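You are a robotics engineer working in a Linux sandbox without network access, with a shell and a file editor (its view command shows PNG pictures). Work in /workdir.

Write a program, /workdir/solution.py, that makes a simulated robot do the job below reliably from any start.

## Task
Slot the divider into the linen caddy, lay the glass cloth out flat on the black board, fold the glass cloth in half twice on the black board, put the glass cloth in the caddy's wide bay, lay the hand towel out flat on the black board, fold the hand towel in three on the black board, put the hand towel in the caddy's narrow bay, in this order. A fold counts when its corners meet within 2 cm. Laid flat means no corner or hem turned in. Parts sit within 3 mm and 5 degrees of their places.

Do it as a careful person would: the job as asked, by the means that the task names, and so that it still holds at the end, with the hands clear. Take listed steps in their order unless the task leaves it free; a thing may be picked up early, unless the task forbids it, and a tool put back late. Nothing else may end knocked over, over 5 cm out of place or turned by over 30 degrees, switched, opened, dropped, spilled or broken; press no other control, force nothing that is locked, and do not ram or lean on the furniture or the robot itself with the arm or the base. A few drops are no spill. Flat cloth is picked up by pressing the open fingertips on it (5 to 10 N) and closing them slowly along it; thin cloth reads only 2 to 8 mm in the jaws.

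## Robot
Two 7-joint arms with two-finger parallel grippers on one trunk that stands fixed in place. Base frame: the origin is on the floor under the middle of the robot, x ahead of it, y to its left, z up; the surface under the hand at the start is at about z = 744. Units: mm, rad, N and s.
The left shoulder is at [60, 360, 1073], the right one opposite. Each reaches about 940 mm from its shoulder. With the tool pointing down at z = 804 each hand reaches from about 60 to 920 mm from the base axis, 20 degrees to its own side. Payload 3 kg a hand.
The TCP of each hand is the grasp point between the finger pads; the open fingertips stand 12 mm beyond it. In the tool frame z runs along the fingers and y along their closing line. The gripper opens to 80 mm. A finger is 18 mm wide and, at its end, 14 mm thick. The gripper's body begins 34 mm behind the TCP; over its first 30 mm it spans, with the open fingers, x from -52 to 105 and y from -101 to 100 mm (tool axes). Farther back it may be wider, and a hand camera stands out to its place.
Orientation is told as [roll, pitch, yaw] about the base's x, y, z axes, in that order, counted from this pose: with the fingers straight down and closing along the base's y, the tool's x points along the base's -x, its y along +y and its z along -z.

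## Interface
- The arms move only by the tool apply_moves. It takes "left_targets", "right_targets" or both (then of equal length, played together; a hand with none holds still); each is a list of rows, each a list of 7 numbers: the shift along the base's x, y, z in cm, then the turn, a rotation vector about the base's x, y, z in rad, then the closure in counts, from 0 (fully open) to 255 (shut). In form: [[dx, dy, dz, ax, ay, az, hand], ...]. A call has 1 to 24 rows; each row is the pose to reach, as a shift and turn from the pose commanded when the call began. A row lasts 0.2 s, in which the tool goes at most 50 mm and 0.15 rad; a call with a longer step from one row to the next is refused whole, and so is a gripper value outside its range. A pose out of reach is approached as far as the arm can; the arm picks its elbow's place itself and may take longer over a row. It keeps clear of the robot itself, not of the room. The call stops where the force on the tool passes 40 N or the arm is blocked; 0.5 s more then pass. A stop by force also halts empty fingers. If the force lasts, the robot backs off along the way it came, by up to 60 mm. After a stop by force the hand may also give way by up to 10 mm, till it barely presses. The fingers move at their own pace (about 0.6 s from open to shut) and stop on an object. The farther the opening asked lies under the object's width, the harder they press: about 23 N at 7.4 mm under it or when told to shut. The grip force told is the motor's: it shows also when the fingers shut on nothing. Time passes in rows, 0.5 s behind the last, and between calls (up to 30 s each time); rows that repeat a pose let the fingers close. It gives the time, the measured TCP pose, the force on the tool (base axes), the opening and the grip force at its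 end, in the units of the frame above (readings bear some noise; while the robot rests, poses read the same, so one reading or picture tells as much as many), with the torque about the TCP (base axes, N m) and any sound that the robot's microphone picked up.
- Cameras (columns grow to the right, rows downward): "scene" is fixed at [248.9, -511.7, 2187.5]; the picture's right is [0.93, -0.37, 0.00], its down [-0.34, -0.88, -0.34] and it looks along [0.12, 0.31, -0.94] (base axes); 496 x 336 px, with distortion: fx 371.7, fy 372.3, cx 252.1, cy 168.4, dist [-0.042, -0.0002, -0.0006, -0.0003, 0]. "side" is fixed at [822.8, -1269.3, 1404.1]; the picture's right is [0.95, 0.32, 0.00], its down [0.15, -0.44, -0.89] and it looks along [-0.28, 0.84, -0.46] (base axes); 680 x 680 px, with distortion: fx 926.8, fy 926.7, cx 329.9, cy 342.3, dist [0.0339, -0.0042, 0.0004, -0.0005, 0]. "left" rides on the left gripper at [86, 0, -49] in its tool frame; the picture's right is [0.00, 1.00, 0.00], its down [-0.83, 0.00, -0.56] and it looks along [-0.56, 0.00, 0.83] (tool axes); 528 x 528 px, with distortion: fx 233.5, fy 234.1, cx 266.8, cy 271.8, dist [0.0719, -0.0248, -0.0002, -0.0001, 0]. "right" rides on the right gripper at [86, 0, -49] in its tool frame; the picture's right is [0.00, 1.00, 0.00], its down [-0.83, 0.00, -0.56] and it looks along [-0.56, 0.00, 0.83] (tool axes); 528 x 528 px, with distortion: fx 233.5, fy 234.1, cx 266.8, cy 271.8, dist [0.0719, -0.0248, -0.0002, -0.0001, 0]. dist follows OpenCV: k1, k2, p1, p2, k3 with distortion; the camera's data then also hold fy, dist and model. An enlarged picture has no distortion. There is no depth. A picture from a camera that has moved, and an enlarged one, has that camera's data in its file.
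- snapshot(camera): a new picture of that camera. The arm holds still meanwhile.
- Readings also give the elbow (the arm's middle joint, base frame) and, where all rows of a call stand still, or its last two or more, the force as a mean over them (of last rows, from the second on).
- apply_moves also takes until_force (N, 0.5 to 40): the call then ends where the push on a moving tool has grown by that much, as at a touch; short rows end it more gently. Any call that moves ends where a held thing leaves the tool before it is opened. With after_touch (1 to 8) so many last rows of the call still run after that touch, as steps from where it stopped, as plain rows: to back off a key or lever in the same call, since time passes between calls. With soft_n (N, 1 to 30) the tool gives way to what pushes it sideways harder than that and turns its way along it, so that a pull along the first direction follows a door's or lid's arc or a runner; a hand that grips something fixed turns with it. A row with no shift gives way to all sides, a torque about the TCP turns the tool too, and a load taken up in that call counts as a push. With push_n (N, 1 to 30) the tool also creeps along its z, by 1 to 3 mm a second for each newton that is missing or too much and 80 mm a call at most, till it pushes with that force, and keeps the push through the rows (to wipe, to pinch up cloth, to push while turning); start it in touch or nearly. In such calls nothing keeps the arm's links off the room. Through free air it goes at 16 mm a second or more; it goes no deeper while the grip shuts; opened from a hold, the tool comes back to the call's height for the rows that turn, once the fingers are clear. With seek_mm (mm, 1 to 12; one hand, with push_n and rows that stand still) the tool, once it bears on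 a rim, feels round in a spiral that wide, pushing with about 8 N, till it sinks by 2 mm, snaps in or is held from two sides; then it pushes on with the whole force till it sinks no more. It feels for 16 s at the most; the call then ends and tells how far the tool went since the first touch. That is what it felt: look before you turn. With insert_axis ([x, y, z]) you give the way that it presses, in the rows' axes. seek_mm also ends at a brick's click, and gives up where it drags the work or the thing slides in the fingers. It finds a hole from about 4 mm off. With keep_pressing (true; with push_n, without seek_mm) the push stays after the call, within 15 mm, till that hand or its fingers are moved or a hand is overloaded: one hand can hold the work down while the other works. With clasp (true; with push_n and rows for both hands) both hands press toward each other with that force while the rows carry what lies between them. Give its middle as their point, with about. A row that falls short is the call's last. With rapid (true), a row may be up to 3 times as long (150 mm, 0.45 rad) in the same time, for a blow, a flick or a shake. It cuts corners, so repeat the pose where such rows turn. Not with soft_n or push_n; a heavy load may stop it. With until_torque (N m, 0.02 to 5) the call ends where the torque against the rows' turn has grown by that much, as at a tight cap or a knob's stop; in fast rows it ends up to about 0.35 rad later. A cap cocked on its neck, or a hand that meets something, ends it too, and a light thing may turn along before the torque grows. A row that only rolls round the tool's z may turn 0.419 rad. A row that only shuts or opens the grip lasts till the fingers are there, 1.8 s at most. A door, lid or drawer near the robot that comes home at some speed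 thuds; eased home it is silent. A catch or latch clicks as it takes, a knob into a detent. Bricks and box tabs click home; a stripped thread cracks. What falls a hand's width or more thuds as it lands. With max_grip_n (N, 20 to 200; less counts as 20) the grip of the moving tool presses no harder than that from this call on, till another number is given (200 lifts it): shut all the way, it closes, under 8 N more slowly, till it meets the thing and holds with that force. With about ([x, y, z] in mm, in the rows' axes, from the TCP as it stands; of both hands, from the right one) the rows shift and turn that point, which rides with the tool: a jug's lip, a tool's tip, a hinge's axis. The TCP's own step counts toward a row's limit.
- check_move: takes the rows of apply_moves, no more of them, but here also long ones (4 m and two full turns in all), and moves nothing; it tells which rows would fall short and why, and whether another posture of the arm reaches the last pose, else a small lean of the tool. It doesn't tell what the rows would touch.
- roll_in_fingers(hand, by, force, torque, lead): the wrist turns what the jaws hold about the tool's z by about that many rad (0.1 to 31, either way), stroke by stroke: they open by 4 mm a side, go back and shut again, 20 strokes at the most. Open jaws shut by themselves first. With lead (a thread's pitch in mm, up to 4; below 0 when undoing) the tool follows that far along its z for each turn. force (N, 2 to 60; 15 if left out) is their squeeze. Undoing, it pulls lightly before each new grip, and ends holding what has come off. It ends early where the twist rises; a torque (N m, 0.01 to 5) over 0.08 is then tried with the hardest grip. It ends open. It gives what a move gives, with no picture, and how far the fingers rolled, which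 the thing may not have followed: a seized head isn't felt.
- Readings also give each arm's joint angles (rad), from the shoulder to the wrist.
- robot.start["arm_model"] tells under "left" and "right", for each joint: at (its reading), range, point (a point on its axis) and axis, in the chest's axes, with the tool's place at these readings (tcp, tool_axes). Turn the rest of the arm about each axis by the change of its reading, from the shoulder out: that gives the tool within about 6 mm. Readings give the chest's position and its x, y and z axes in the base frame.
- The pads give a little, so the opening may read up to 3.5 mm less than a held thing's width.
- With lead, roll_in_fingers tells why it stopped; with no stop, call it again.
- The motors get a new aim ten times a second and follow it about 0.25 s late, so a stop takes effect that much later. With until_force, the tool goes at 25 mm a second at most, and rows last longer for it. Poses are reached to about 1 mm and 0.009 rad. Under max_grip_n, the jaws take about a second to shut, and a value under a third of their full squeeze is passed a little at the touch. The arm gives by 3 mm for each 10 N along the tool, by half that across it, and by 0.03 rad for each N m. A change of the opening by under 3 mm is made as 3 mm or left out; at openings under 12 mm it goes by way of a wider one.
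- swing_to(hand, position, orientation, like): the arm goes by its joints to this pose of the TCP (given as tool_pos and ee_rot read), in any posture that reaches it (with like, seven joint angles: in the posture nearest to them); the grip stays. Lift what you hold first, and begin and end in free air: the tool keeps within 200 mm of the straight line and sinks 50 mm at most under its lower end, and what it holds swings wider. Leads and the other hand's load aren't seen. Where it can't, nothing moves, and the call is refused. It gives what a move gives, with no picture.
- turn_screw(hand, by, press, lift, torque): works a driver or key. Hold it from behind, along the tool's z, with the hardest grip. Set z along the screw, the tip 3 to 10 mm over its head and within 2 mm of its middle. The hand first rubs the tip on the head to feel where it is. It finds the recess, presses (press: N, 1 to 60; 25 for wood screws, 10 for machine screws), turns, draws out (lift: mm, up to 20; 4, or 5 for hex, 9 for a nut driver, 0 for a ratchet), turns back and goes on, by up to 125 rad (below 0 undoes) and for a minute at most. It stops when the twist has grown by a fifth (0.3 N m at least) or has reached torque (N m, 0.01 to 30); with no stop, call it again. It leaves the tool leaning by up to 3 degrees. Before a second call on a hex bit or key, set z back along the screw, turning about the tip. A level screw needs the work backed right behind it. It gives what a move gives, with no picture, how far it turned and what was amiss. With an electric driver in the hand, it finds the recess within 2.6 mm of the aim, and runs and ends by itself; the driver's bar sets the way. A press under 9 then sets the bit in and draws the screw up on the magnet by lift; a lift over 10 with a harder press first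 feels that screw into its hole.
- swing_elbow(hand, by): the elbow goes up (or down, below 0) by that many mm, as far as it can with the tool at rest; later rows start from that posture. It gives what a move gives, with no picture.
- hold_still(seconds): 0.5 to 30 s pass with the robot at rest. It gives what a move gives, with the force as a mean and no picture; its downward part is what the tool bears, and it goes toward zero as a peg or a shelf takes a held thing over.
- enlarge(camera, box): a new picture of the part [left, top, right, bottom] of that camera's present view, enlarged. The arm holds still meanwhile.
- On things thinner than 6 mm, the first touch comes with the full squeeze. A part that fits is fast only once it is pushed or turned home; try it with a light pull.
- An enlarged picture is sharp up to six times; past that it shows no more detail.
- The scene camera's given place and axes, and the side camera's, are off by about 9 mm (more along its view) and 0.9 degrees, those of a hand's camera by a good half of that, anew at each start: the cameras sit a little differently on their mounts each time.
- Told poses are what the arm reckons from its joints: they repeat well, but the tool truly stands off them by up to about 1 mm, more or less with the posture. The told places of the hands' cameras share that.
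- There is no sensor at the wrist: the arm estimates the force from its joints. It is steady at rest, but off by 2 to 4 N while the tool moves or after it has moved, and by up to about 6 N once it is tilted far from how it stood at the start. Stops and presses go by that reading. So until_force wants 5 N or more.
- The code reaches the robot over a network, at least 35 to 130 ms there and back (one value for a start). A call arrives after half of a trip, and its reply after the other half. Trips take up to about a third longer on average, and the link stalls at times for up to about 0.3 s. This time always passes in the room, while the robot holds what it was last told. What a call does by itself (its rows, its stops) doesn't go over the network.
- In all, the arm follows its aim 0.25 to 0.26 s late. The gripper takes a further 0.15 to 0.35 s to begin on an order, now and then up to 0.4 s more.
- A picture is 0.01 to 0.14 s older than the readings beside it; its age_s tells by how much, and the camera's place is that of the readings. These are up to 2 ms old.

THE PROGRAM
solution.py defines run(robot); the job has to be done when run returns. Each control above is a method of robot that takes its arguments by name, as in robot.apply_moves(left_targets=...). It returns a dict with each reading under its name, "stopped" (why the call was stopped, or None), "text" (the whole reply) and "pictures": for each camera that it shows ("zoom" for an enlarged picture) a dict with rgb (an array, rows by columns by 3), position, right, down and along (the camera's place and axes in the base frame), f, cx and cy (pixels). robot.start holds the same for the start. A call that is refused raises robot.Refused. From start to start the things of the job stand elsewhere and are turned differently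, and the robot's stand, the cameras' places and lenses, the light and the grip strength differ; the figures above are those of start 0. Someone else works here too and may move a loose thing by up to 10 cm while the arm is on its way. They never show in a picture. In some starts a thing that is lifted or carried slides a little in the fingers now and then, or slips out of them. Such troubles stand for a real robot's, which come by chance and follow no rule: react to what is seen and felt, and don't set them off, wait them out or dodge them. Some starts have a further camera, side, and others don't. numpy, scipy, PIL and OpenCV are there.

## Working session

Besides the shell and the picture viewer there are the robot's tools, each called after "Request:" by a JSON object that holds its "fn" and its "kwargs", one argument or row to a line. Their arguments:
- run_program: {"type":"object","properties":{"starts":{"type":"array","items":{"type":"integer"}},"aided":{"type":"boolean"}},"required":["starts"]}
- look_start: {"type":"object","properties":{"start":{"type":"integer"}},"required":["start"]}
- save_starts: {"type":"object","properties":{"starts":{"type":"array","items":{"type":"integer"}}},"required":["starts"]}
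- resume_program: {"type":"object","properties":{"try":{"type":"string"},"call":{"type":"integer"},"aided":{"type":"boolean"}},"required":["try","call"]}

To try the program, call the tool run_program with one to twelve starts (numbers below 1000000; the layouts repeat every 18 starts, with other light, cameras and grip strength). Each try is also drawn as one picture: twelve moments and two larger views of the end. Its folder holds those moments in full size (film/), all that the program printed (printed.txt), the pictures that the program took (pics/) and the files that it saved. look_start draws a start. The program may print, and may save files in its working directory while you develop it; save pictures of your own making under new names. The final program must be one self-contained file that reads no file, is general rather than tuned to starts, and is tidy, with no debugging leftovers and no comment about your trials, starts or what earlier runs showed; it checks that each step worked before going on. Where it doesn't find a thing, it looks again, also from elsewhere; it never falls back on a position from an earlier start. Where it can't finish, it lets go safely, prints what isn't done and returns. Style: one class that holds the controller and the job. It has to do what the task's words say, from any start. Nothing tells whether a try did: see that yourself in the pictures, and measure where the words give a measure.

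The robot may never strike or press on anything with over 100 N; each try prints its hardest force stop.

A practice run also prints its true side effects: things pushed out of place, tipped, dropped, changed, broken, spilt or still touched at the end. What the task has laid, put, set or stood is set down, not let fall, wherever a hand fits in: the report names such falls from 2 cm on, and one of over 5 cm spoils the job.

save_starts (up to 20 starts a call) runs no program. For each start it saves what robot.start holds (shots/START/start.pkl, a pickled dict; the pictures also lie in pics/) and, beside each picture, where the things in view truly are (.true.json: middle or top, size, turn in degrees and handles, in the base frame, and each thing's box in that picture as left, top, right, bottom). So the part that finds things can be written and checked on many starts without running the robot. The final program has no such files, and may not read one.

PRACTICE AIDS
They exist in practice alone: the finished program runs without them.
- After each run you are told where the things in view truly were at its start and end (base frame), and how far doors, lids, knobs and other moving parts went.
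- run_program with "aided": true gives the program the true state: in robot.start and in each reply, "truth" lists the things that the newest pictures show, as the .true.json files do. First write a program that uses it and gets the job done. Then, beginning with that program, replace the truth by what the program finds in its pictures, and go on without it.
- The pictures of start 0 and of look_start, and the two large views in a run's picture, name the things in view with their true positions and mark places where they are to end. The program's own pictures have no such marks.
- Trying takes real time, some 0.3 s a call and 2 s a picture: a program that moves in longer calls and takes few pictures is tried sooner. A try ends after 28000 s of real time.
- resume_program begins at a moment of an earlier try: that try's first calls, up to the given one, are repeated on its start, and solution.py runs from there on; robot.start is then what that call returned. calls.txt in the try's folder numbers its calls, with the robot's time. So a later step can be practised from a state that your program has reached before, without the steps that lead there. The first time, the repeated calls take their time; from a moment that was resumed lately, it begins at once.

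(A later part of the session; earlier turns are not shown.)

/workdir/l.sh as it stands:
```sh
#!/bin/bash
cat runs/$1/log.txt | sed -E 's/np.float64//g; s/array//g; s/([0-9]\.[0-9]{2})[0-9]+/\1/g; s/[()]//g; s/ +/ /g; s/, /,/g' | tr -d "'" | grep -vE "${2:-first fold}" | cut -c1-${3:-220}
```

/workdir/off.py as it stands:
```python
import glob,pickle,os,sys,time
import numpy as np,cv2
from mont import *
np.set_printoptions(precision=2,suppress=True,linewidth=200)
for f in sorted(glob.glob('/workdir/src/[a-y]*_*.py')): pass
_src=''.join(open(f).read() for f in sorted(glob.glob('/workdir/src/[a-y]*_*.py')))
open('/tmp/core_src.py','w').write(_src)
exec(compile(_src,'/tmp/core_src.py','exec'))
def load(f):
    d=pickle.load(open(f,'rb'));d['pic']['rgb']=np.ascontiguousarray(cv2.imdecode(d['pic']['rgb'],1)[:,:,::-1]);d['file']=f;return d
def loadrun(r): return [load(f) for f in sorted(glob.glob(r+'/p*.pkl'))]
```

View /workdir/view/a.png

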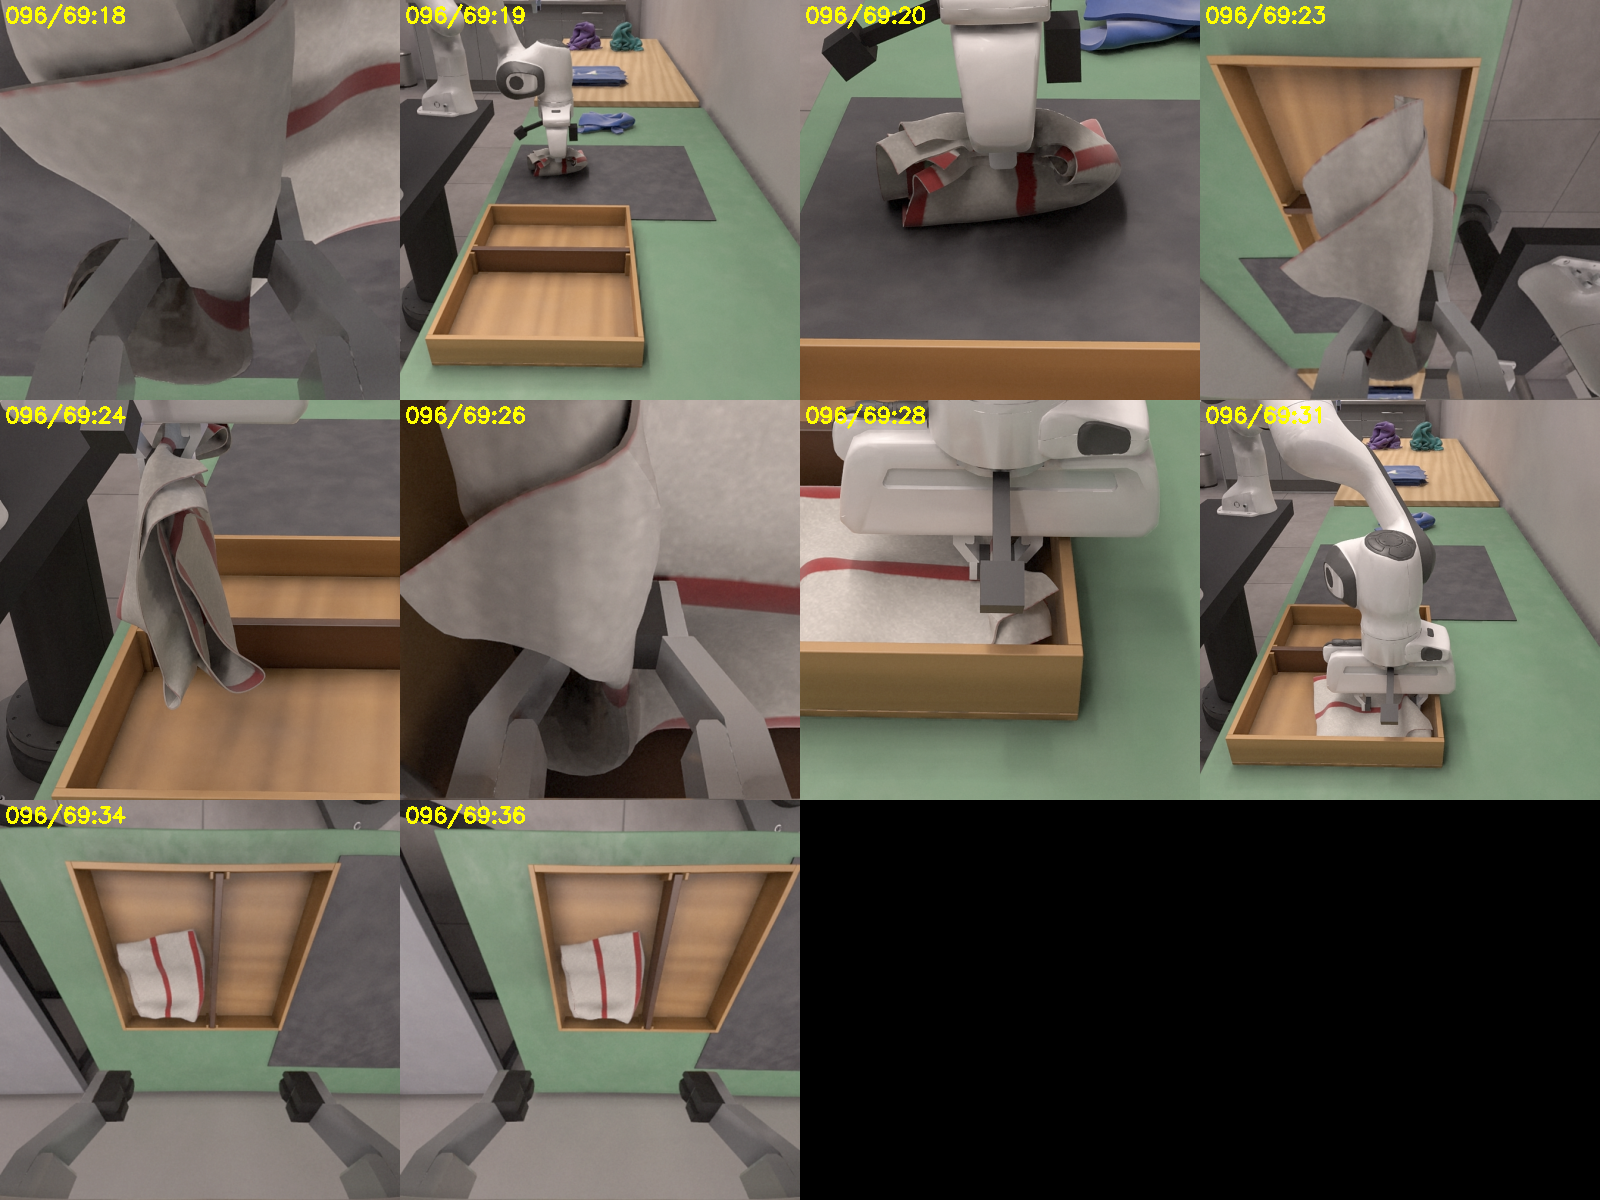

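```bash
cd /workdir; cat me.py hg.py | head -60; ./l.sh 091_start55 'felt|lifted|caddy|untwist|DBG pair|flat|laid|divider|stands|gripped|lowered|pressed|calib' 150 | head -70
```

```text
from off import *
# me.py cols size runglob [tag]: the picture before each dbg tag, with true corners
ims=[];lab=[];S=int(sys.argv[2]);tags=(sys.argv[4] if len(sys.argv)>4 else 'measured').split(',')
if os.path.exists("view/a.png"): os.remove("view/a.png")
for run in sorted(glob.glob('runs/'+sys.argv[3])):
    last=None
    for f in sorted(sum((glob.glob(run+'/d*_%s.pkl'%t) for t in tags),[])):
        d=pickle.load(open(f,'rb'))
        if len(sys.argv)>5 and not eval(sys.argv[5],dict(d,name=d['truth']['name'],last=last,np=np)): last=d;continue
        last=d
        p=load([g for g in sorted(glob.glob(run+'/p*.pkl')) if int(g[-8:-4])<=d['n']][-1]);v=View(p['pic'],p['extra']['mount'].get(p['cam']))
        im=p['pic']['rgb'];k=S/max(im.shape);im=cv2.resize(im,None,fx=k,fy=k,interpolation=cv2.INTER_AREA)
        for c in np.array(d['truth']['own_corners']): cv2.circle(im,tuple((v.pixels(c[:2],c[2])*k).round().astype(int).tolist()),2,(0,255,0),-1)
        ims.append(im);lab.append('%s:%d'%(run.split('start')[-1],d['n']))
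save('view/a.png',montage(ims,int(sys.argv[1]),1,lab));print(len(ims))
from off import *
import re
# hg.py runglob filter cols size : the cloth after each two-hand hang, laying direction up
ims=[];lab=[];S=int(sys.argv[4])
for run in sorted(glob.glob('runs/'+sys.argv[1])):
    ds=[pickle.load(open(f,'rb')) for f in sorted(glob.glob(run+'/d*_pair.pkl')+glob.glob(run+'/d*_look.pkl'))]
    for l in open(run+'/log.txt'):
        if '] laid' not in l: continue
        n=int(l[1:].split()[0]);x=[float(a) for a in re.findall(r'-?\d+\.\d*(?:e-?\d+)?',l.replace('float64',''))];P=Frame(np.array(x[:2]),x[2],np.array(x[3:5]))
        pair=[d for d in ds if d['tag']=='pair' and d['n']<n][-1];after=[d for d in ds if d['tag']=='look' and d['n']>n]
        if not after or len(pair['nips'])<2: continue
        after=after[0];nips={h:Nip(*t) for h,t in pair['nips'].items()};before=pair['truth']['lies_open'];share=after['truth']['lies_open'];name=after['truth']['name']
        way=-normal_of(unit(nips['left'].at-nips['right'].at));C=np.array(pair['truth']['own_corners'])
        flip=(C[:,:2].mean(0)-(nips['left'].at+nips['right'].at)/2)@way>0
        if not eval(sys.argv[2]): continue
        p=load([g for g in sorted(glob.glob(run+'/p*.pkl')) if int(g[-8:-4])<=after['n']][-1]);v=View(p['pic'],p['extra']['mount'].get(p['cam']))
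        g=np.linspace(-250,250,S);mid=after['outline'].mean(0);grid=mid+g[::-1,None,None]*P.axes[0]-g[None,:,None]*P.axes[1]
        px=v.pixels(grid.reshape(-1,2),745.).reshape(S,S,2).astype(np.float32);im=cv2.remap(p['pic']['rgb'],px[...,0],px[...,1],cv2.INTER_LINEAR)
        for c in np.array(after['truth']['own_corners']): cv2.circle(im,(int((250-(c[:2]-mid)@P.axes[1])/500*S),int((250-(c[:2]-mid)@P.axes[0])/500*S)),2,(0,255,0),-1)
        ims.append(im);lab.append('%s:%d %s %s'%(run.split('start')[-1],after['n'],'FL' if flip else 'NA',' '.join(('a' if q.astride else 'e' if q.dip>0 else 'r')+'%+.0f'%(q.closing@way*2) for q in nips.values())))
save('view/a.png',montage(ims,int(sys.argv[3]),1,lab));print(len(ims))
[24 34|70] close look [0. 0.8] [[0,0],[7,7]]
[29 44|94] hover look [15. 7.]
[47 70|153] DBG look {} [[599,345,741],[591,248,748],[627,354,741],[517,498,741]] 0.17
[53 83|201] pinched [left,True,1.60,2.0,28.4,7.4]
[61 101|314] DBG look {} [[615,83,749],[488,-114,745],[549,186,745],[551,397,741]] 0.6
[61 101|315] option 0.2 [[ 488.8,-114.1],[559.1,397.4]] 527.07 0.60
[67 113|365] pinched [left,False,2.00,2.2,28.0,7.5,right,True,1.60,0.0,21.8,8.2]
[74 120|395] DBG look {} [[614,87,746],[489,-108,745],[549,191,745],[549,398,741]] 0.59
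[74 120|396] option 0.2 [[ 489.3,-107.9],[555.4,406.7]] 527.07 1.26
[80 132|450] pinched [left,False,2.10,2.5,28.4,7.3,right,np.True_,1.70,2.2,27.7,7.1]
[82 138|484] DBG taut {} [[347,-37,825],[342,-190,1054],[370,152,833],[394,302,1058]] 0.21
[93 154|572] DBG look {} [[549,-37,745],[789,-227,748],[608,144,745],[834,259,777]] 0.57
[98 163|600] pinched [left,True,1.90,2.2,27.6,6.3]
[110 183|698] DBG look {} [[512,375,741],[585,167,745],[773,-74,749],[574,-7,755]] 0.39
[110 183|698] option 0.2 [[775.9,-75.3],[514.1,372.8]] 527.07 0.22
[114 193|716] STOPPED stopped in row 3 right hand: the force on the tool passed its limit at 40 N the readings are from after the stop; the commanded 
[115 194|723] pinched [left,False,2.50,3.9,27.4,2.8,right,False,0.50,2.8,28.1,2.0]
[117 199|756] DBG taut {} [[271,266,1064],[281,134,875],[272,-231,1070],[253,-70,857]] 0.2
[127 212|826] DBG look {} [[742,282,754],[534,137,745],[727,-242,760],[514,-63,755]] 0.58
[132 223|845] pinched [right,False,1.48,2.5,28.2,1.8]
[140 239|919] DBG look {} [[582,308,741],[557,118,745],[774,-165,753],[595,28,745]] 0.46
[140 239|920] option 0.2 [[ 777.5,-168.9],[595.4,299.6]] 527.07 0.43
[145 250|937] STOPPED stopped in row 3 right hand: the force on the tool passed its limit at 40 N the readings are from after the stop; the commanded 
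[146 252|946] pinched [left,False,2.50,3.4,28.2,1.9,right,False,0.50,2.8,27.4,0.7]
[148 257|972] DBG taut {} [[286,272,1055],[236,124,872],[299,-243,1063],[246,-58,847]] 0.18
[158 274|1042] DBG look {} [[721,308,741],[509,131,745],[749,-217,759],[556,-37,745]] 0.57
[163 285|1061] pinched [right,False,0.39,2.8,28.0,2.4]
[171 301|1140] DBG look {} [[662,357,751],[494,143,745],[769,-166,758],[627,71,745]] 0.5
[171 301|1140] option 0.2 [[ 775.2,-171.5],[665.1,357.3]] 527.07 0.12
[175 310|1158] pinched [left,False,0.30,3.4,27.5,0.1,right,False,0.30,2.8,28.0,2.2]
[177 316|1187] DBG taut {} [[267,275,1059],[293,120,859],[302,-243,1067],[314,-65,832]] 0.2
[193 337|1253] DBG look {} [[705,307,743],[501,129,745],[737,-223,756],[548,-41,745]] 0.57
[198 348|1272] pinched [left,False,0.20,3.4,28.3,2.1]
[206 365|1358] DBG look {} [[530,390,741],[559,196,745],[715,-83,758],[580,22,745]] 0.4
[206 365|1358] option 0.2 [[721.1,-88. ],[542.2,378.3]] 527.07 0.61
[211 378|1387] pinched [left,False,0.20,3.4,28.4,-0.7,right,False,0.39,2.8,24.4,3.7]
[213 382|1419] DBG taut {} [[301,253,1060],[230,133,879],[281,-226,1071],[261,-67,859]] 0.21
[222 396|1483] DBG look {} [[722,277,741],[495,131,745],[722,-212,766],[565,-46,745]] 0.53
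[227 408|1506] pinched [right,False,0.50,2.5,28.0,2.1]
[235 424|1576] DBG look {} [[613,344,746],[514,125,745],[763,-170,759],[649,54,745]] 0.46
[235 424|1576] option 0.2 [[ 770.5,-178.1],[615.9,343. ]] 527.07 0.10
[240 438|1615] pinched [left,False,0.5,4.2,6.5,1.0,right,False,0.40,2.8,28.3,6.2]
[242 443|1644] DBG taut {} [[267,279,1055],[234,116,861],[298,-246,1073],[262,-72,860]] 0.22
[252 456|1701] DBG look {} [[714,304,741],[500,125,745],[739,-226,759],[571,-46,745]] 0.56
[256 464|1715] pinched [left,False,0.50,3.6,28.2,2.6]
[264 481|1802] DBG look {} [[506,401,741],[542,195,745],[713,-82,754],[569,44,745]] 0.42
[264 481|1802] option 0.2 [[718.2,-83.3],[510.6,398.4]] 527.07 0.23
[269 493|1828] pinched [left,False,0.50,3.6,27.7,1.6,right,False,0.50,2.8,28.2,1.0]
[271 499|1864] DBG taut {} [[279,274,1053],[254,131,873],[294,-233,1066],[283,-65,864]] 0.23
[281 518|1936] DBG look {} [[732,289,741],[499,128,747],[736,-218,760],[568,-43,745]] 0.55
[285 525|1948] pinched [left,False,0.20,5.6,27.8,1.3]
[293 542|2017] DBG look {} [[543,390,741],[532,196,745],[695,-80,762],[560,28,745]] 0.4
[293 542|2017] option 0.2 [[703.1,-86.1],[553.5,376.2]] 527.07 0.73
[297 556|2038] pinched [left,False,1.00,3.4,28.2,1.7,right,False,0.40,3.4,10.1,2.3]
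[299 561|2056] DBG taut {} [[307,250,1046],[214,129,882],[293,-231,1067],[249,-68,868]] 0.25
[308 572|2094] DBG look {} [[730,270,741],[491,126,746],[729,-214,765],[566,-48,745]] 0.54
[313 585|2110] pinched [right,False,0.20,2.5,27.7,0.7]
[321 602|2164] END
```

```bash
cd /workdir && ls && wc -l src/*.py && cat src/a_head.py src/g_fold.py
```

```text
__pycache__
a_tmp.py
calls.py
cs.py
ctx.py
e1.py
e2.py
exp
f2.py
fd.py
fs.py
hg.py
l.sh
lastp.sh
lg.sh
lib.py
me.py
mk.sh
mont.py
nf.py
nips.py
nt.py
nz.py
off.py
ov.py
pics
pk.py
pl.py
pv.py
runs
sd.py
shots
show.py
sm.py
solution.py
src
src_b29
src_b43
src_b47
src_b63
src_b82
src_b91
src_b92
src_v1
st.py
start0
sub.py
t1.py
t10.py
t11.py
t12.py
t13.py
t14.py
t15.py
t16.py
t17.py
t18.py
t2.py
t3.py
t4.py
t5.py
t6.py
t7.py
t8.py
t9.py
ta.py
tc.py
tx.py
v.sh
view
   177 src/a_head.py
   310 src/b1_view.py
   180 src/b2_cloth.py
   275 src/c_motion.py
   132 src/d_look.py
   166 src/d_z_divider.py
    72 src/dev.py
   176 src/e_pinch.py
   290 src/f_spread.py
   174 src/g_fold.py
   104 src/h_stow.py
    50 src/i_job.py
     4 src/z_run.py
  2110 total
"""Fit a linen caddy's divider, then spread, fold and stow a glass cloth and a hand towel.

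Lengths are in mm, angles in rad, places in the robot's base frame.
"""
from collections import namedtuple
from itertools import combinations, product, takewhile

import cv2
import numpy as np
from scipy import ndimage
from scipy.optimize import least_squares
from scipy.spatial.transform import Rotation

STEPS = ("slot the divider into the caddy", "lay the glass cloth out flat", "fold the glass cloth in half twice",
         "put the glass cloth in the wide bay", "lay the hand towel out flat", "fold the hand towel in three",
         "put the hand towel in the narrow bay")

HANDS = ("left", "right")
SIDE = {"left": 1.0, "right": -1.0}
OTHER = {"left": "right", "right": "left"}
TOOL_DOWN = np.diag([-1.0, 1.0, -1.0])
UP = np.array([0.0, 0.0, 1.0])
ROUND = np.array([[np.cos(k * np.pi / 8), np.sin(k * np.pi / 8)] for k in range(16)])

# The arm.
UPPER_ARM, FOREARM, WRIST_OFFSET, HAND_LENGTH = 326.6, 392.8, 88.0, 207.0
WRIST_FAR, WRIST_NEAR, WRIST_OUT = 709.0, 205.0, 145.0
YAW_RANGE = (-3.45, 1.9)                # of the left tool against its arm; mirrored on the right
FINGERTIP = 12.0                        # beyond the TCP
FINGER = 14.0                           # thick
GIVE = 0.3                              # mm for each N along the tool
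CAMERA_MOUNT = np.array([86.0, 0.0, -48.0])
FINGER_ROW, PALM_ROW = 0.22, 0.68       # a hand's own parts show below these slopes in its picture
HAND_SPHERES = np.array([[0, 0, -250, 50], [0, 0, -200, 50], [0, 0, -150, 48], [0, 0, -110, 50], [0, 0, -65, 36],
                         [42, -42, -130, 32], [-38, 0, -95, 24], [0, 40, -65, 36], [0, -40, -65, 36],
                         [0, 76, -65, 34], [0, -76, -65, 34], [88, 0, -55, 28], [0, 18, -5, 18], [0, -18, -5, 18]], float)
UNDERSIDE = np.array([[x, y, -34.0] for x in (-52, -10, 34) for y in np.linspace(-101, 101, 15)]
                     + [[x, y, -34.0] for x in (66, 86, 105) for y in (-22, 0, 22)])    # of gripper and camera

# The workplace.
BOARD_Z, TABLE_Z = 744.0, 740.0
RIM_Z, CADDY_FLOOR_Z, CADDY_WALL = 795.0, 746.0, 8.0
CADDY_SIZE = np.array([306.0, 374.0])
SLOT_OFFSET = 23.0                      # from the caddy's middle
DIVIDER_SIZE, DIVIDER_HEIGHT = np.array([288.0, 12.0]), 52.0

# Handling.
TRAVEL_Z = 890.0
BETWEEN_HANDS = np.array([520.0, 0.0])   # where both hands work best together
ARM_GAP = 22.0                          # kept between the arms
HEM_INSET = 12.0                        # a corner is pinched so far along its hem
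CREASE_INSET = 33.0                     # and so far if it lies on a crease, which a pinch would kink
HEM_SLACK = 1.5                         # each hand gives so much, as a taut hem snaps aside when let go
HEM_LIP = 29.0                          # the strip along a pinched hem that stands upright in the fingers
HEM_FOOT = 15.0                         # how far that strip stands out under the fingertips
FOLD_PULL = {2: 22.0, 3: 8.0, 4: 3.0}   # how far ahead of an evenly falling way a fold needs the hands, by its layers
RUN_UP = 100.0                          # a hanging cloth starts so far behind the place of its free end
NEAREST_X = 215.0                       # and no nearer to the trunk than this
DOUBLE_BITE = 28.0                      # so much is taken of two hems at once
HEM_TILT, HEM_DROP = 0.6, 22.0          # a turned hem is let go by hands that lean so far, from so high
WAD = 7.0                               # a hem that holds the fingers farther apart is crumpled
SKIM = 0.45                             # the finger beside a hem passes so high over the board
RIDGE = 60.0                            # so much of a folded cloth's end is pinched up to carry it
PINCH_DRAW = 14.0                       # closing draws the cloth so far toward the pinch
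PINCH_PUSH = 7.5                        # N
HANDS_APART = 135.0                     # along a divider that one hand passes to the other
DIVIDER_BITE = 13.0                     # the TCP under the divider's top

# A cloth: its sides, how thick one layer is, how much of a hem the fingers take, and its layers once folded.
Cloth = namedtuple("Cloth", "name long short layer bite layers")
GLASS_CLOTH = Cloth("glass cloth", 427.0, 309.0, 2.0, 26.0, 4)
HAND_TOWEL = Cloth("hand towel", 354.0, 244.0, 3.7, 27.0, 3)

# A tool pose: TCP, turn about the vertical, opening, and lean (a rotation vector; None: as reach needs).
Pose = namedtuple("Pose", "at yaw opening lean", defaults=(None, None, None))

# A tip of a cloth's outline: its place, the ways along its two edges, the angle between these, how much
# it looks like a corner that lies open, how much is missing of such a corner, and how often it has been tried.
Tip = namedtuple("Tip", "at edges angle square blunt misses", defaults=(0.0, 0.0))

# A planned hang: how awkward it is, the tips, their nips and poses, the stages up and down, the place with its
# first side toward the held hem, and whether the cloth is turned over.
Hang = namedtuple("Hang", "cost tips nips poses up down place flips")

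# A planned fold: how awkward it is, the corners that move, their nips and poses, the stages that lift them,
# the arch that follows, the corners that stay, the footprint and the layers that result, and the hands
# that have to take two loose corners at once.
Fold = namedtuple("Fold", "cost near nips poses up arch far after layers loose")

# A planned carry of a folded cloth: how awkward it is, the packet with its first side toward the end that is
# held, the nip and its pose, the stages that lift it, and the direction and yaw with which it is laid down.
Carry = namedtuple("Carry", "cost packet nips poses up way yaw")


class Trouble(Exception):
    """A step did not work."""


def unit(v):
    v = np.asarray(v, float)
    return v / max(np.linalg.norm(v), 1e-9)


def heading(angle):
    return np.array([np.cos(angle), np.sin(angle)])


def angle_of(v):
    return float(np.arctan2(v[1], v[0]))


def normal_of(v):
    return np.array([-v[1], v[0]])


def wrap(angle, period=2 * np.pi):
    return (angle + period / 2) % period - period / 2


def count_near(places, xy):
    return sum(np.linalg.norm(place - xy) < 60 for place in places)


def loft(cloth, layers):
    """How high so many layers of a cloth lie when nothing presses them."""
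    return (1.8 * layers - 0.6) * cloth.layer


def at_height(xy, z):
    return np.array([xy[0], xy[1], z], float)


def turn(vector):
    return cv2.Rodrigues(np.asarray(vector, float))[0]


def turn_between(first, second):
    return Rotation.from_matrix(second @ first.T).as_rotvec()


def tool_axes(yaw, lean):
    return turn(lean) @ turn(yaw * UP) @ TOOL_DOWN


def lean_toward(way):
    """The lean that points the fingers toward a level direction, by as many rad as that is long."""
    return at_height(-normal_of(way), 0.0)


def fingertips(pose):
    return pose.at + FINGERTIP * tool_axes(pose.yaw, pose.lean)[:, 2]


class Nip(namedtuple("Nip", "at closing opening dip cost astride", defaults=(0.0, 0.0, False))):
    """A way to pinch cloth: where, along what line and from what opening the fingers close, by what angle the
    finger behind dips under the one ahead, how much less it is liked than the best way, and whether both
    fingers stand beside the cloth."""

    @staticmethod
    def at_edge(at, inward, bite, thickness, gap=9.0):
        """One finger on the cloth and one beside it, which turns the edge up between them."""
        return Nip(at + (bite - gap) / 2 * inward, inward, bite + gap, (thickness + 1) / (bite + gap + FINGER))

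    def fingers(self):
        return self.at + np.outer((1, -1), self.closing) * (self.opening + FINGER) / 2


class Arch(namedtuple("Arch", "goals way rise pull yaws peek")):
    """The way of two hands over a fold: where the fingertips end, the direction, the height, the yaws, and by
    how much the hands lean on the way so as to see ahead."""

    def moved(self, shifts):
        """The arch with its two goals shifted, but as far apart as before."""
        left, right = (self.goals[hand] + at_height(shift, 0.0) for hand, shift in zip(HANDS, shifts))
        half = unit(left - right) * np.linalg.norm(self.goals["left"] - self.goals["right"]) / 2
        return self._replace(goals={hand: (left + right) / 2 + SIDE[hand] * half for hand in HANDS})


    # ------------------------------------------------------------------ folding

    def measure(self, cloth, frame, layers):
        """The outline and the corners of a folded cloth that should have the size of a footprint and lie about there."""
        outline = self.find_cloth(cloth, frame.middle, 380.0, layers)
        corners, blunt = outline.corners(frame.yaw)
        errors = side_lengths(corners) - np.tile(frame.size, 2)
        self.dbg("measured", outline=outline.points, layers=layers, size=frame.size, errors=errors, blunt=blunt, strays=outline.strays(corners), corners=corners.round().tolist())
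        if np.abs(errors * (2, 1, 2, 1)).max() > self.leeway or outline.strays(corners) > self.leeway * 0.4:
            raise Trouble("the %s isn't folded true" % cloth.name)
        return outline, corners

    def approach(self, cloth, outline, plan, wary):
        """Take the hands over their nips; if wary, False where the cloth no longer lies within its outline."""
        if self.travel(self.over(plan.nips, plan.poses, 135)):
            return False
        shown = np.concatenate([outline.edges_shown(self.picture(hand), cloth) for hand in plan.nips])
        self.dbg("pair", shown=np.mean(shown), count=len(shown), nips={h: tuple(n) for h, n in plan.nips.items()})
        return not wary or np.sum(~shown) <= 0.2 * len(shown)

    def shove(self, cloth, frame, layers, toward, plan_next, bar=np.inf):
        """Slide a folded cloth toward a place, as far as the board goes and turned as best suits the next step.

        Returns its new footprint; None, with nothing moved, if the next step wouldn't cost less than a bar there.
        """
        best = bar, None
        for swing in sorted(np.arange(6, -7, -1) * 0.29, key=abs):
            goal = Frame(self.board.middle, frame.yaw + swing, frame.size)
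            room = self.board.size / 2 - 32 - np.abs(self.board.local(goal.corners())).max(axis=0)
            if 0.2 * abs(swing) < best[0] and room.min() >= 0:
                goal = goal._replace(middle=self.board.world(np.clip(self.board.local(toward), -room, room)))
                plans = [plan_next(goal._replace(yaw=goal.yaw + play)) for play in (-0.12, 0.12)]
                cost = 0.2 * abs(swing) + max(plan.cost if plan else np.inf for plan in plans)
                best = (cost, goal) if cost < best[0] - 0.05 else best
        if best[1]:
            self.slide(*(f._replace(middle=f.world((-25, 0))) for f in (frame, best[1])), layers * cloth.layer / 2)
        elif bar == np.inf:
            raise Trouble("the %s can't be brought within reach" % cloth.name)
        return best[1]

    def arch_stages(self, arch):
        """The stages from over the fold down to where the hem is let go, and on; None for one out of reach.

        The third rolls the fold to its place, as lower down a pull only drags the whole cloth. The hands lean
        ahead and keep the cloth taut, so that the hem falls forward.
        """
        rise, pull = arch.rise, arch.pull
        path = ((rise - 10, rise - 30), (rise - 20, rise - 34), (0.6 * rise - pull, 0.6 * rise), (0.36 * rise - pull, 0.36 * rise),
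                (HEM_DROP - 4 - 0.3 * pull, HEM_DROP), (-20.0, HEM_DROP + 8))
        for (back, up), tilt in zip(path, [arch.peek] + [-HEM_TILT] * 5):
            points = {h: goal + at_height(-back * arch.way, up) for h, goal in arch.goals.items()}
            yield self.stance(points, arch.yaws, lean=lean_toward(tilt * arch.way))

    def fold_options(self, cloth, near, far, insets, layers, shift):
        """The ways to bring two corners, one for each hand, toward two others so that so many layers result.

        For a first fold the cloth is lifted whole and its free end laid down where the held one lay, or by a shift
        further in; the hands lay the lower part and come back with the upper. A second fold is turned over.
        """
        held, short_of = layers // 2, (cloth.long / 3 + 3) * (cloth.layers - layers == 1)
        span, across = np.mean([far[h] - near[h] for h in HANDS], axis=0), unit(near["left"] - near["right"])
        length, bite = np.linalg.norm(span), (cloth.bite, DOUBLE_BITE)[held - 1]
        rise = (length - short_of) / 2
        if layers > 2:
            inward = way = unit(span)
            far, lifts = {h: far[h] - PINCH_DRAW * way for h in HANDS}, [(0.65 * rise, 0.8 * rise)]
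        else:
            inward = unit(span - (span @ across) * across)
            way, far = -inward, {h: near[h] + shift * inward for h in HANDS}
            lifts = [(0.24 * length, 0.56 * length), (0.24 * length, length + 5), (shift - RUN_UP, length + 14), (shift - RUN_UP + 20, length - 3),
                     (shift + 93, length - 64), (shift + length - rise + 12, rise - 18)]
        after = Frame.around([at - back * way for at in far.values() for back in (0, length - rise)], angle_of(way))
        nips = {h: Nip.at_edge(near[h] - SIDE[h] * insets[h] * across, inward, bite, held * cloth.layer, 7.0) for h in HANDS}
        runs = {h: (far[h] - nips[h].at) @ way - short_of for h in HANDS}
        goals = {h: at_height(nips[h].at + runs[h] * way - SIDE[h] * HEM_SLACK * across, BOARD_Z + 0.6 * loft(cloth, layers)) for h in HANDS}
        for cost, poses in self.pinch_stances(nips, held * cloth.layer):
            arch = Arch(goals, way, rise, FOLD_PULL[layers], {h: poses[h].yaw for h in HANDS}, 0.3 * (short_of > 0))
            stages = list(takewhile(bool, self.arch_stages(arch)))
            up = len(stages) == 6 and [self.stance({h: at_height(nips[h].at + ahead * inward, BOARD_Z + height) for h in HANDS}, arch.yaws)
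                                       for ahead, height in [(34.0, 48.0)] + lifts]
            if up and all(up) and min(pose.at[0] for stage in up for pose in stage.values()) > NEAREST_X:
                upright = sum(np.linalg.norm(pose.lean + lean_toward(HEM_TILT * way)) for pose in stages[4].values())
                cost += sum(0.2 * SIDE[h] * heading(arch.yaws[h]) @ across + 0.2 for h in HANDS) + 3 * upright
                cost += max(60 - min(self.arm_gap(poses), self.arm_gap(stages[4])), 0) / 40
                cost += max(self.board.outside(after.corners()).max() + 45, 0) / 100
                yield Fold(cost, near, nips, poses, up, arch, far, after, layers, [min(HANDS, key=insets.get)] * (held - 1))

    def plan_fold(self, cloth, corners, layers):
        """The best fold into so many layers across the side between the first two corners; None if there is none.

        Before a fold into four layers that side is the crease. A fold into three carries the second corner toward
        the first; any other may go either way.
        """
        insets = np.repeat((CREASE_INSET, HEM_INSET + 8) if layers == 4 else (HEM_INSET, HEM_INSET), 2)
        ends, options = [[1, 2], [2, 1]] + [[0, 3], [3, 0]] * (layers != 3), []
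        for end, shift in product(np.array(ends), (0.0,) if layers > 2 else (20.0, 60.0, 100.0, 140.0)):
            if abs(wrap(angle_of(corners[end[0]] - corners[end[1]]) - 1.25)) < 1.7:
                near, far, inset = (dict(zip(HANDS, pair)) for pair in (corners[end], corners[end ^ 1], insets[end]))
                options += self.fold_options(cloth, near, far, inset, layers, shift)
        return min(options, key=lambda plan: plan.cost, default=None)

    def stays_behind(self, hand, cloth, plan):
        """Whether a hand that has lifted a corner still sees cloth where that lay."""
        view, inward = self.picture(hand), unit(plan.near[OTHER[hand]] - plan.near[hand])
        patch = plan.near[hand] + np.arange(-4.0, 8.0)[:, None, None] * plan.nips[hand].closing + np.arange(32.0, 52.0)[:, None] * inward
        there, beside = (cloth_shade(view.colours(patch - aside * inward, BOARD_Z), cloth) for aside in (0.0, 66.0))
        self.dbg("behind", hand=hand, shade=np.percentile(there - np.median(beside), [10, 40, 60, 90]).round(2).tolist(), w=self.width(hand), f=self.state[hand + "_finger_force"])
        return np.mean(there > np.median(beside) + 0.4) > 0.4

    def take_corners(self, cloth, plan):
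        """Pinch two corners with all their layers and lift them a little; False if they lie on the board again."""
        if not self.pinch(plan.nips, plan.poses, 4.0, at_height(8 * plan.nips["left"].closing, 25)):
            return False
        self.move(plan.up[:1], 24.0)
        if all(map(self.holds, HANDS)) and max(map(self.width, HANDS)) < WAD and not any(self.stays_behind(h, cloth, plan) for h in plan.loose):
            return True
        self.put_back(plan.nips, plan.poses)
        return False

    def corner_shift(self, hand, cloth, expected, way, across, length):
        """How far from where it is expected a hand's camera sees a corner, ahead and to the left; nan if unseen."""
        view = self.picture(hand)
        view.last_row = 0.3
        ahead, aside = corner_seen(view, cloth, self.board, expected, np.array([way, SIDE[hand] * across]))
        crease = expected + at_height((ahead - length) * way + aside * SIDE[hand] * across, 7.0)
        found = [] if np.isnan(aside) else hem_seen(view, cloth, self.board, crease, -way, np.outer(np.arange(-45.0, -10.0), SIDE[hand] * across), 50.0)
        return np.array([ahead, aside * SIDE[hand], np.median(found) if len(found) > 5 else np.nan])

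    def fold(self, cloth, outline, plan, wary):
        """Carry two corners over, steering by the two that stay; False if it hasn't taken them up."""
        if not (self.approach(cloth, outline, plan, wary) and self.take_corners(cloth, plan)):
            return False
        arch, way = plan.arch, plan.arch.way
        across = normal_of(way) * np.sign(normal_of(way) @ (plan.far["left"] - plan.far["right"]))
        offsets = {h: at_height(plan.far[h], outline.z) - arch.goals[h] for h in HANDS}
        stages = list(self.arch_stages(arch))
        self.move(plan.up[1:], 38.0)
        for look, part in enumerate(((0, 1), (1, 3), (3, 5))):
            if not all(map(self.holds, HANDS)) or self.move(stages[slice(*part)], 24.0):
                raise Trouble("the %s has slipped or caught" % cloth.name)
            seen = np.array([self.corner_shift(h, cloth, arch.goals[h] + offsets[h], way, across, plan.after.size[0]) for h in HANDS])
            self.dbg("fold top" if look else "fold up", seen=seen.tolist())
            if not look:
                ahead, aside, _ = np.nan_to_num(np.where(np.isnan(seen), seen[::-1], seen)).T
                arch = arch.moved(np.outer(ahead, way) + aside.mean() * across)
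                stages = [new or old for new, old in zip(self.arch_stages(arch), stages)]
        self.dbg("fold down", way=way, w=[self.width(h) for h in HANDS], lean=[self.pose(h).lean for h in HANDS])
        self.grip(HANDS, [20.0])
        self.dbg("opened")
        self.move(stages[5:], 12.0)
        self.dbg("stroked")
        self.move([self.shifted(HANDS, 100 * UP)])
        self.held = list(plan.after.corners()[::3]) * 3
        return True

    def fold_again(self, cloth, sheet):
        """Make the second fold of a cloth that lies about a footprint, its hems ahead.

        Returns the packet's footprint, with its first side leading to an end that has only hems.
        """
        for attempt in range(8):
            outline, corners = self.measure(cloth, sheet, 2)
            sheet = Frame.through(corners)._replace(size=sheet.size)
            corners = np.roll(corners, int(cloth is GLASS_CLOTH), axis=0)
            plan = self.plan_fold(cloth, corners, cloth.layers) if self.board.outside(corners).max() < -10 else None
            self.log("second fold", plan and plan.cost)
            lying, bar = Frame.through(corners), plan.cost - (2.0 if attempt or cloth is HAND_TOWEL else 0.1) if plan else np.inf
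            goal = self.shove(cloth, lying, 2, BETWEEN_HANDS, lambda frame: self.plan_fold(cloth, frame.corners(), cloth.layers), bar)
            if goal:
                sheet = Frame(goal.middle, sheet.yaw + goal.yaw - lying.yaw, sheet.size)
            elif self.fold(cloth, outline, plan, attempt % 3 < 2):
                return plan.after.facing(sheet.yaw + np.pi / 2 * (cloth is HAND_TOWEL))
        raise Trouble("the %s can't be taken up for its second fold" % cloth.name)
```

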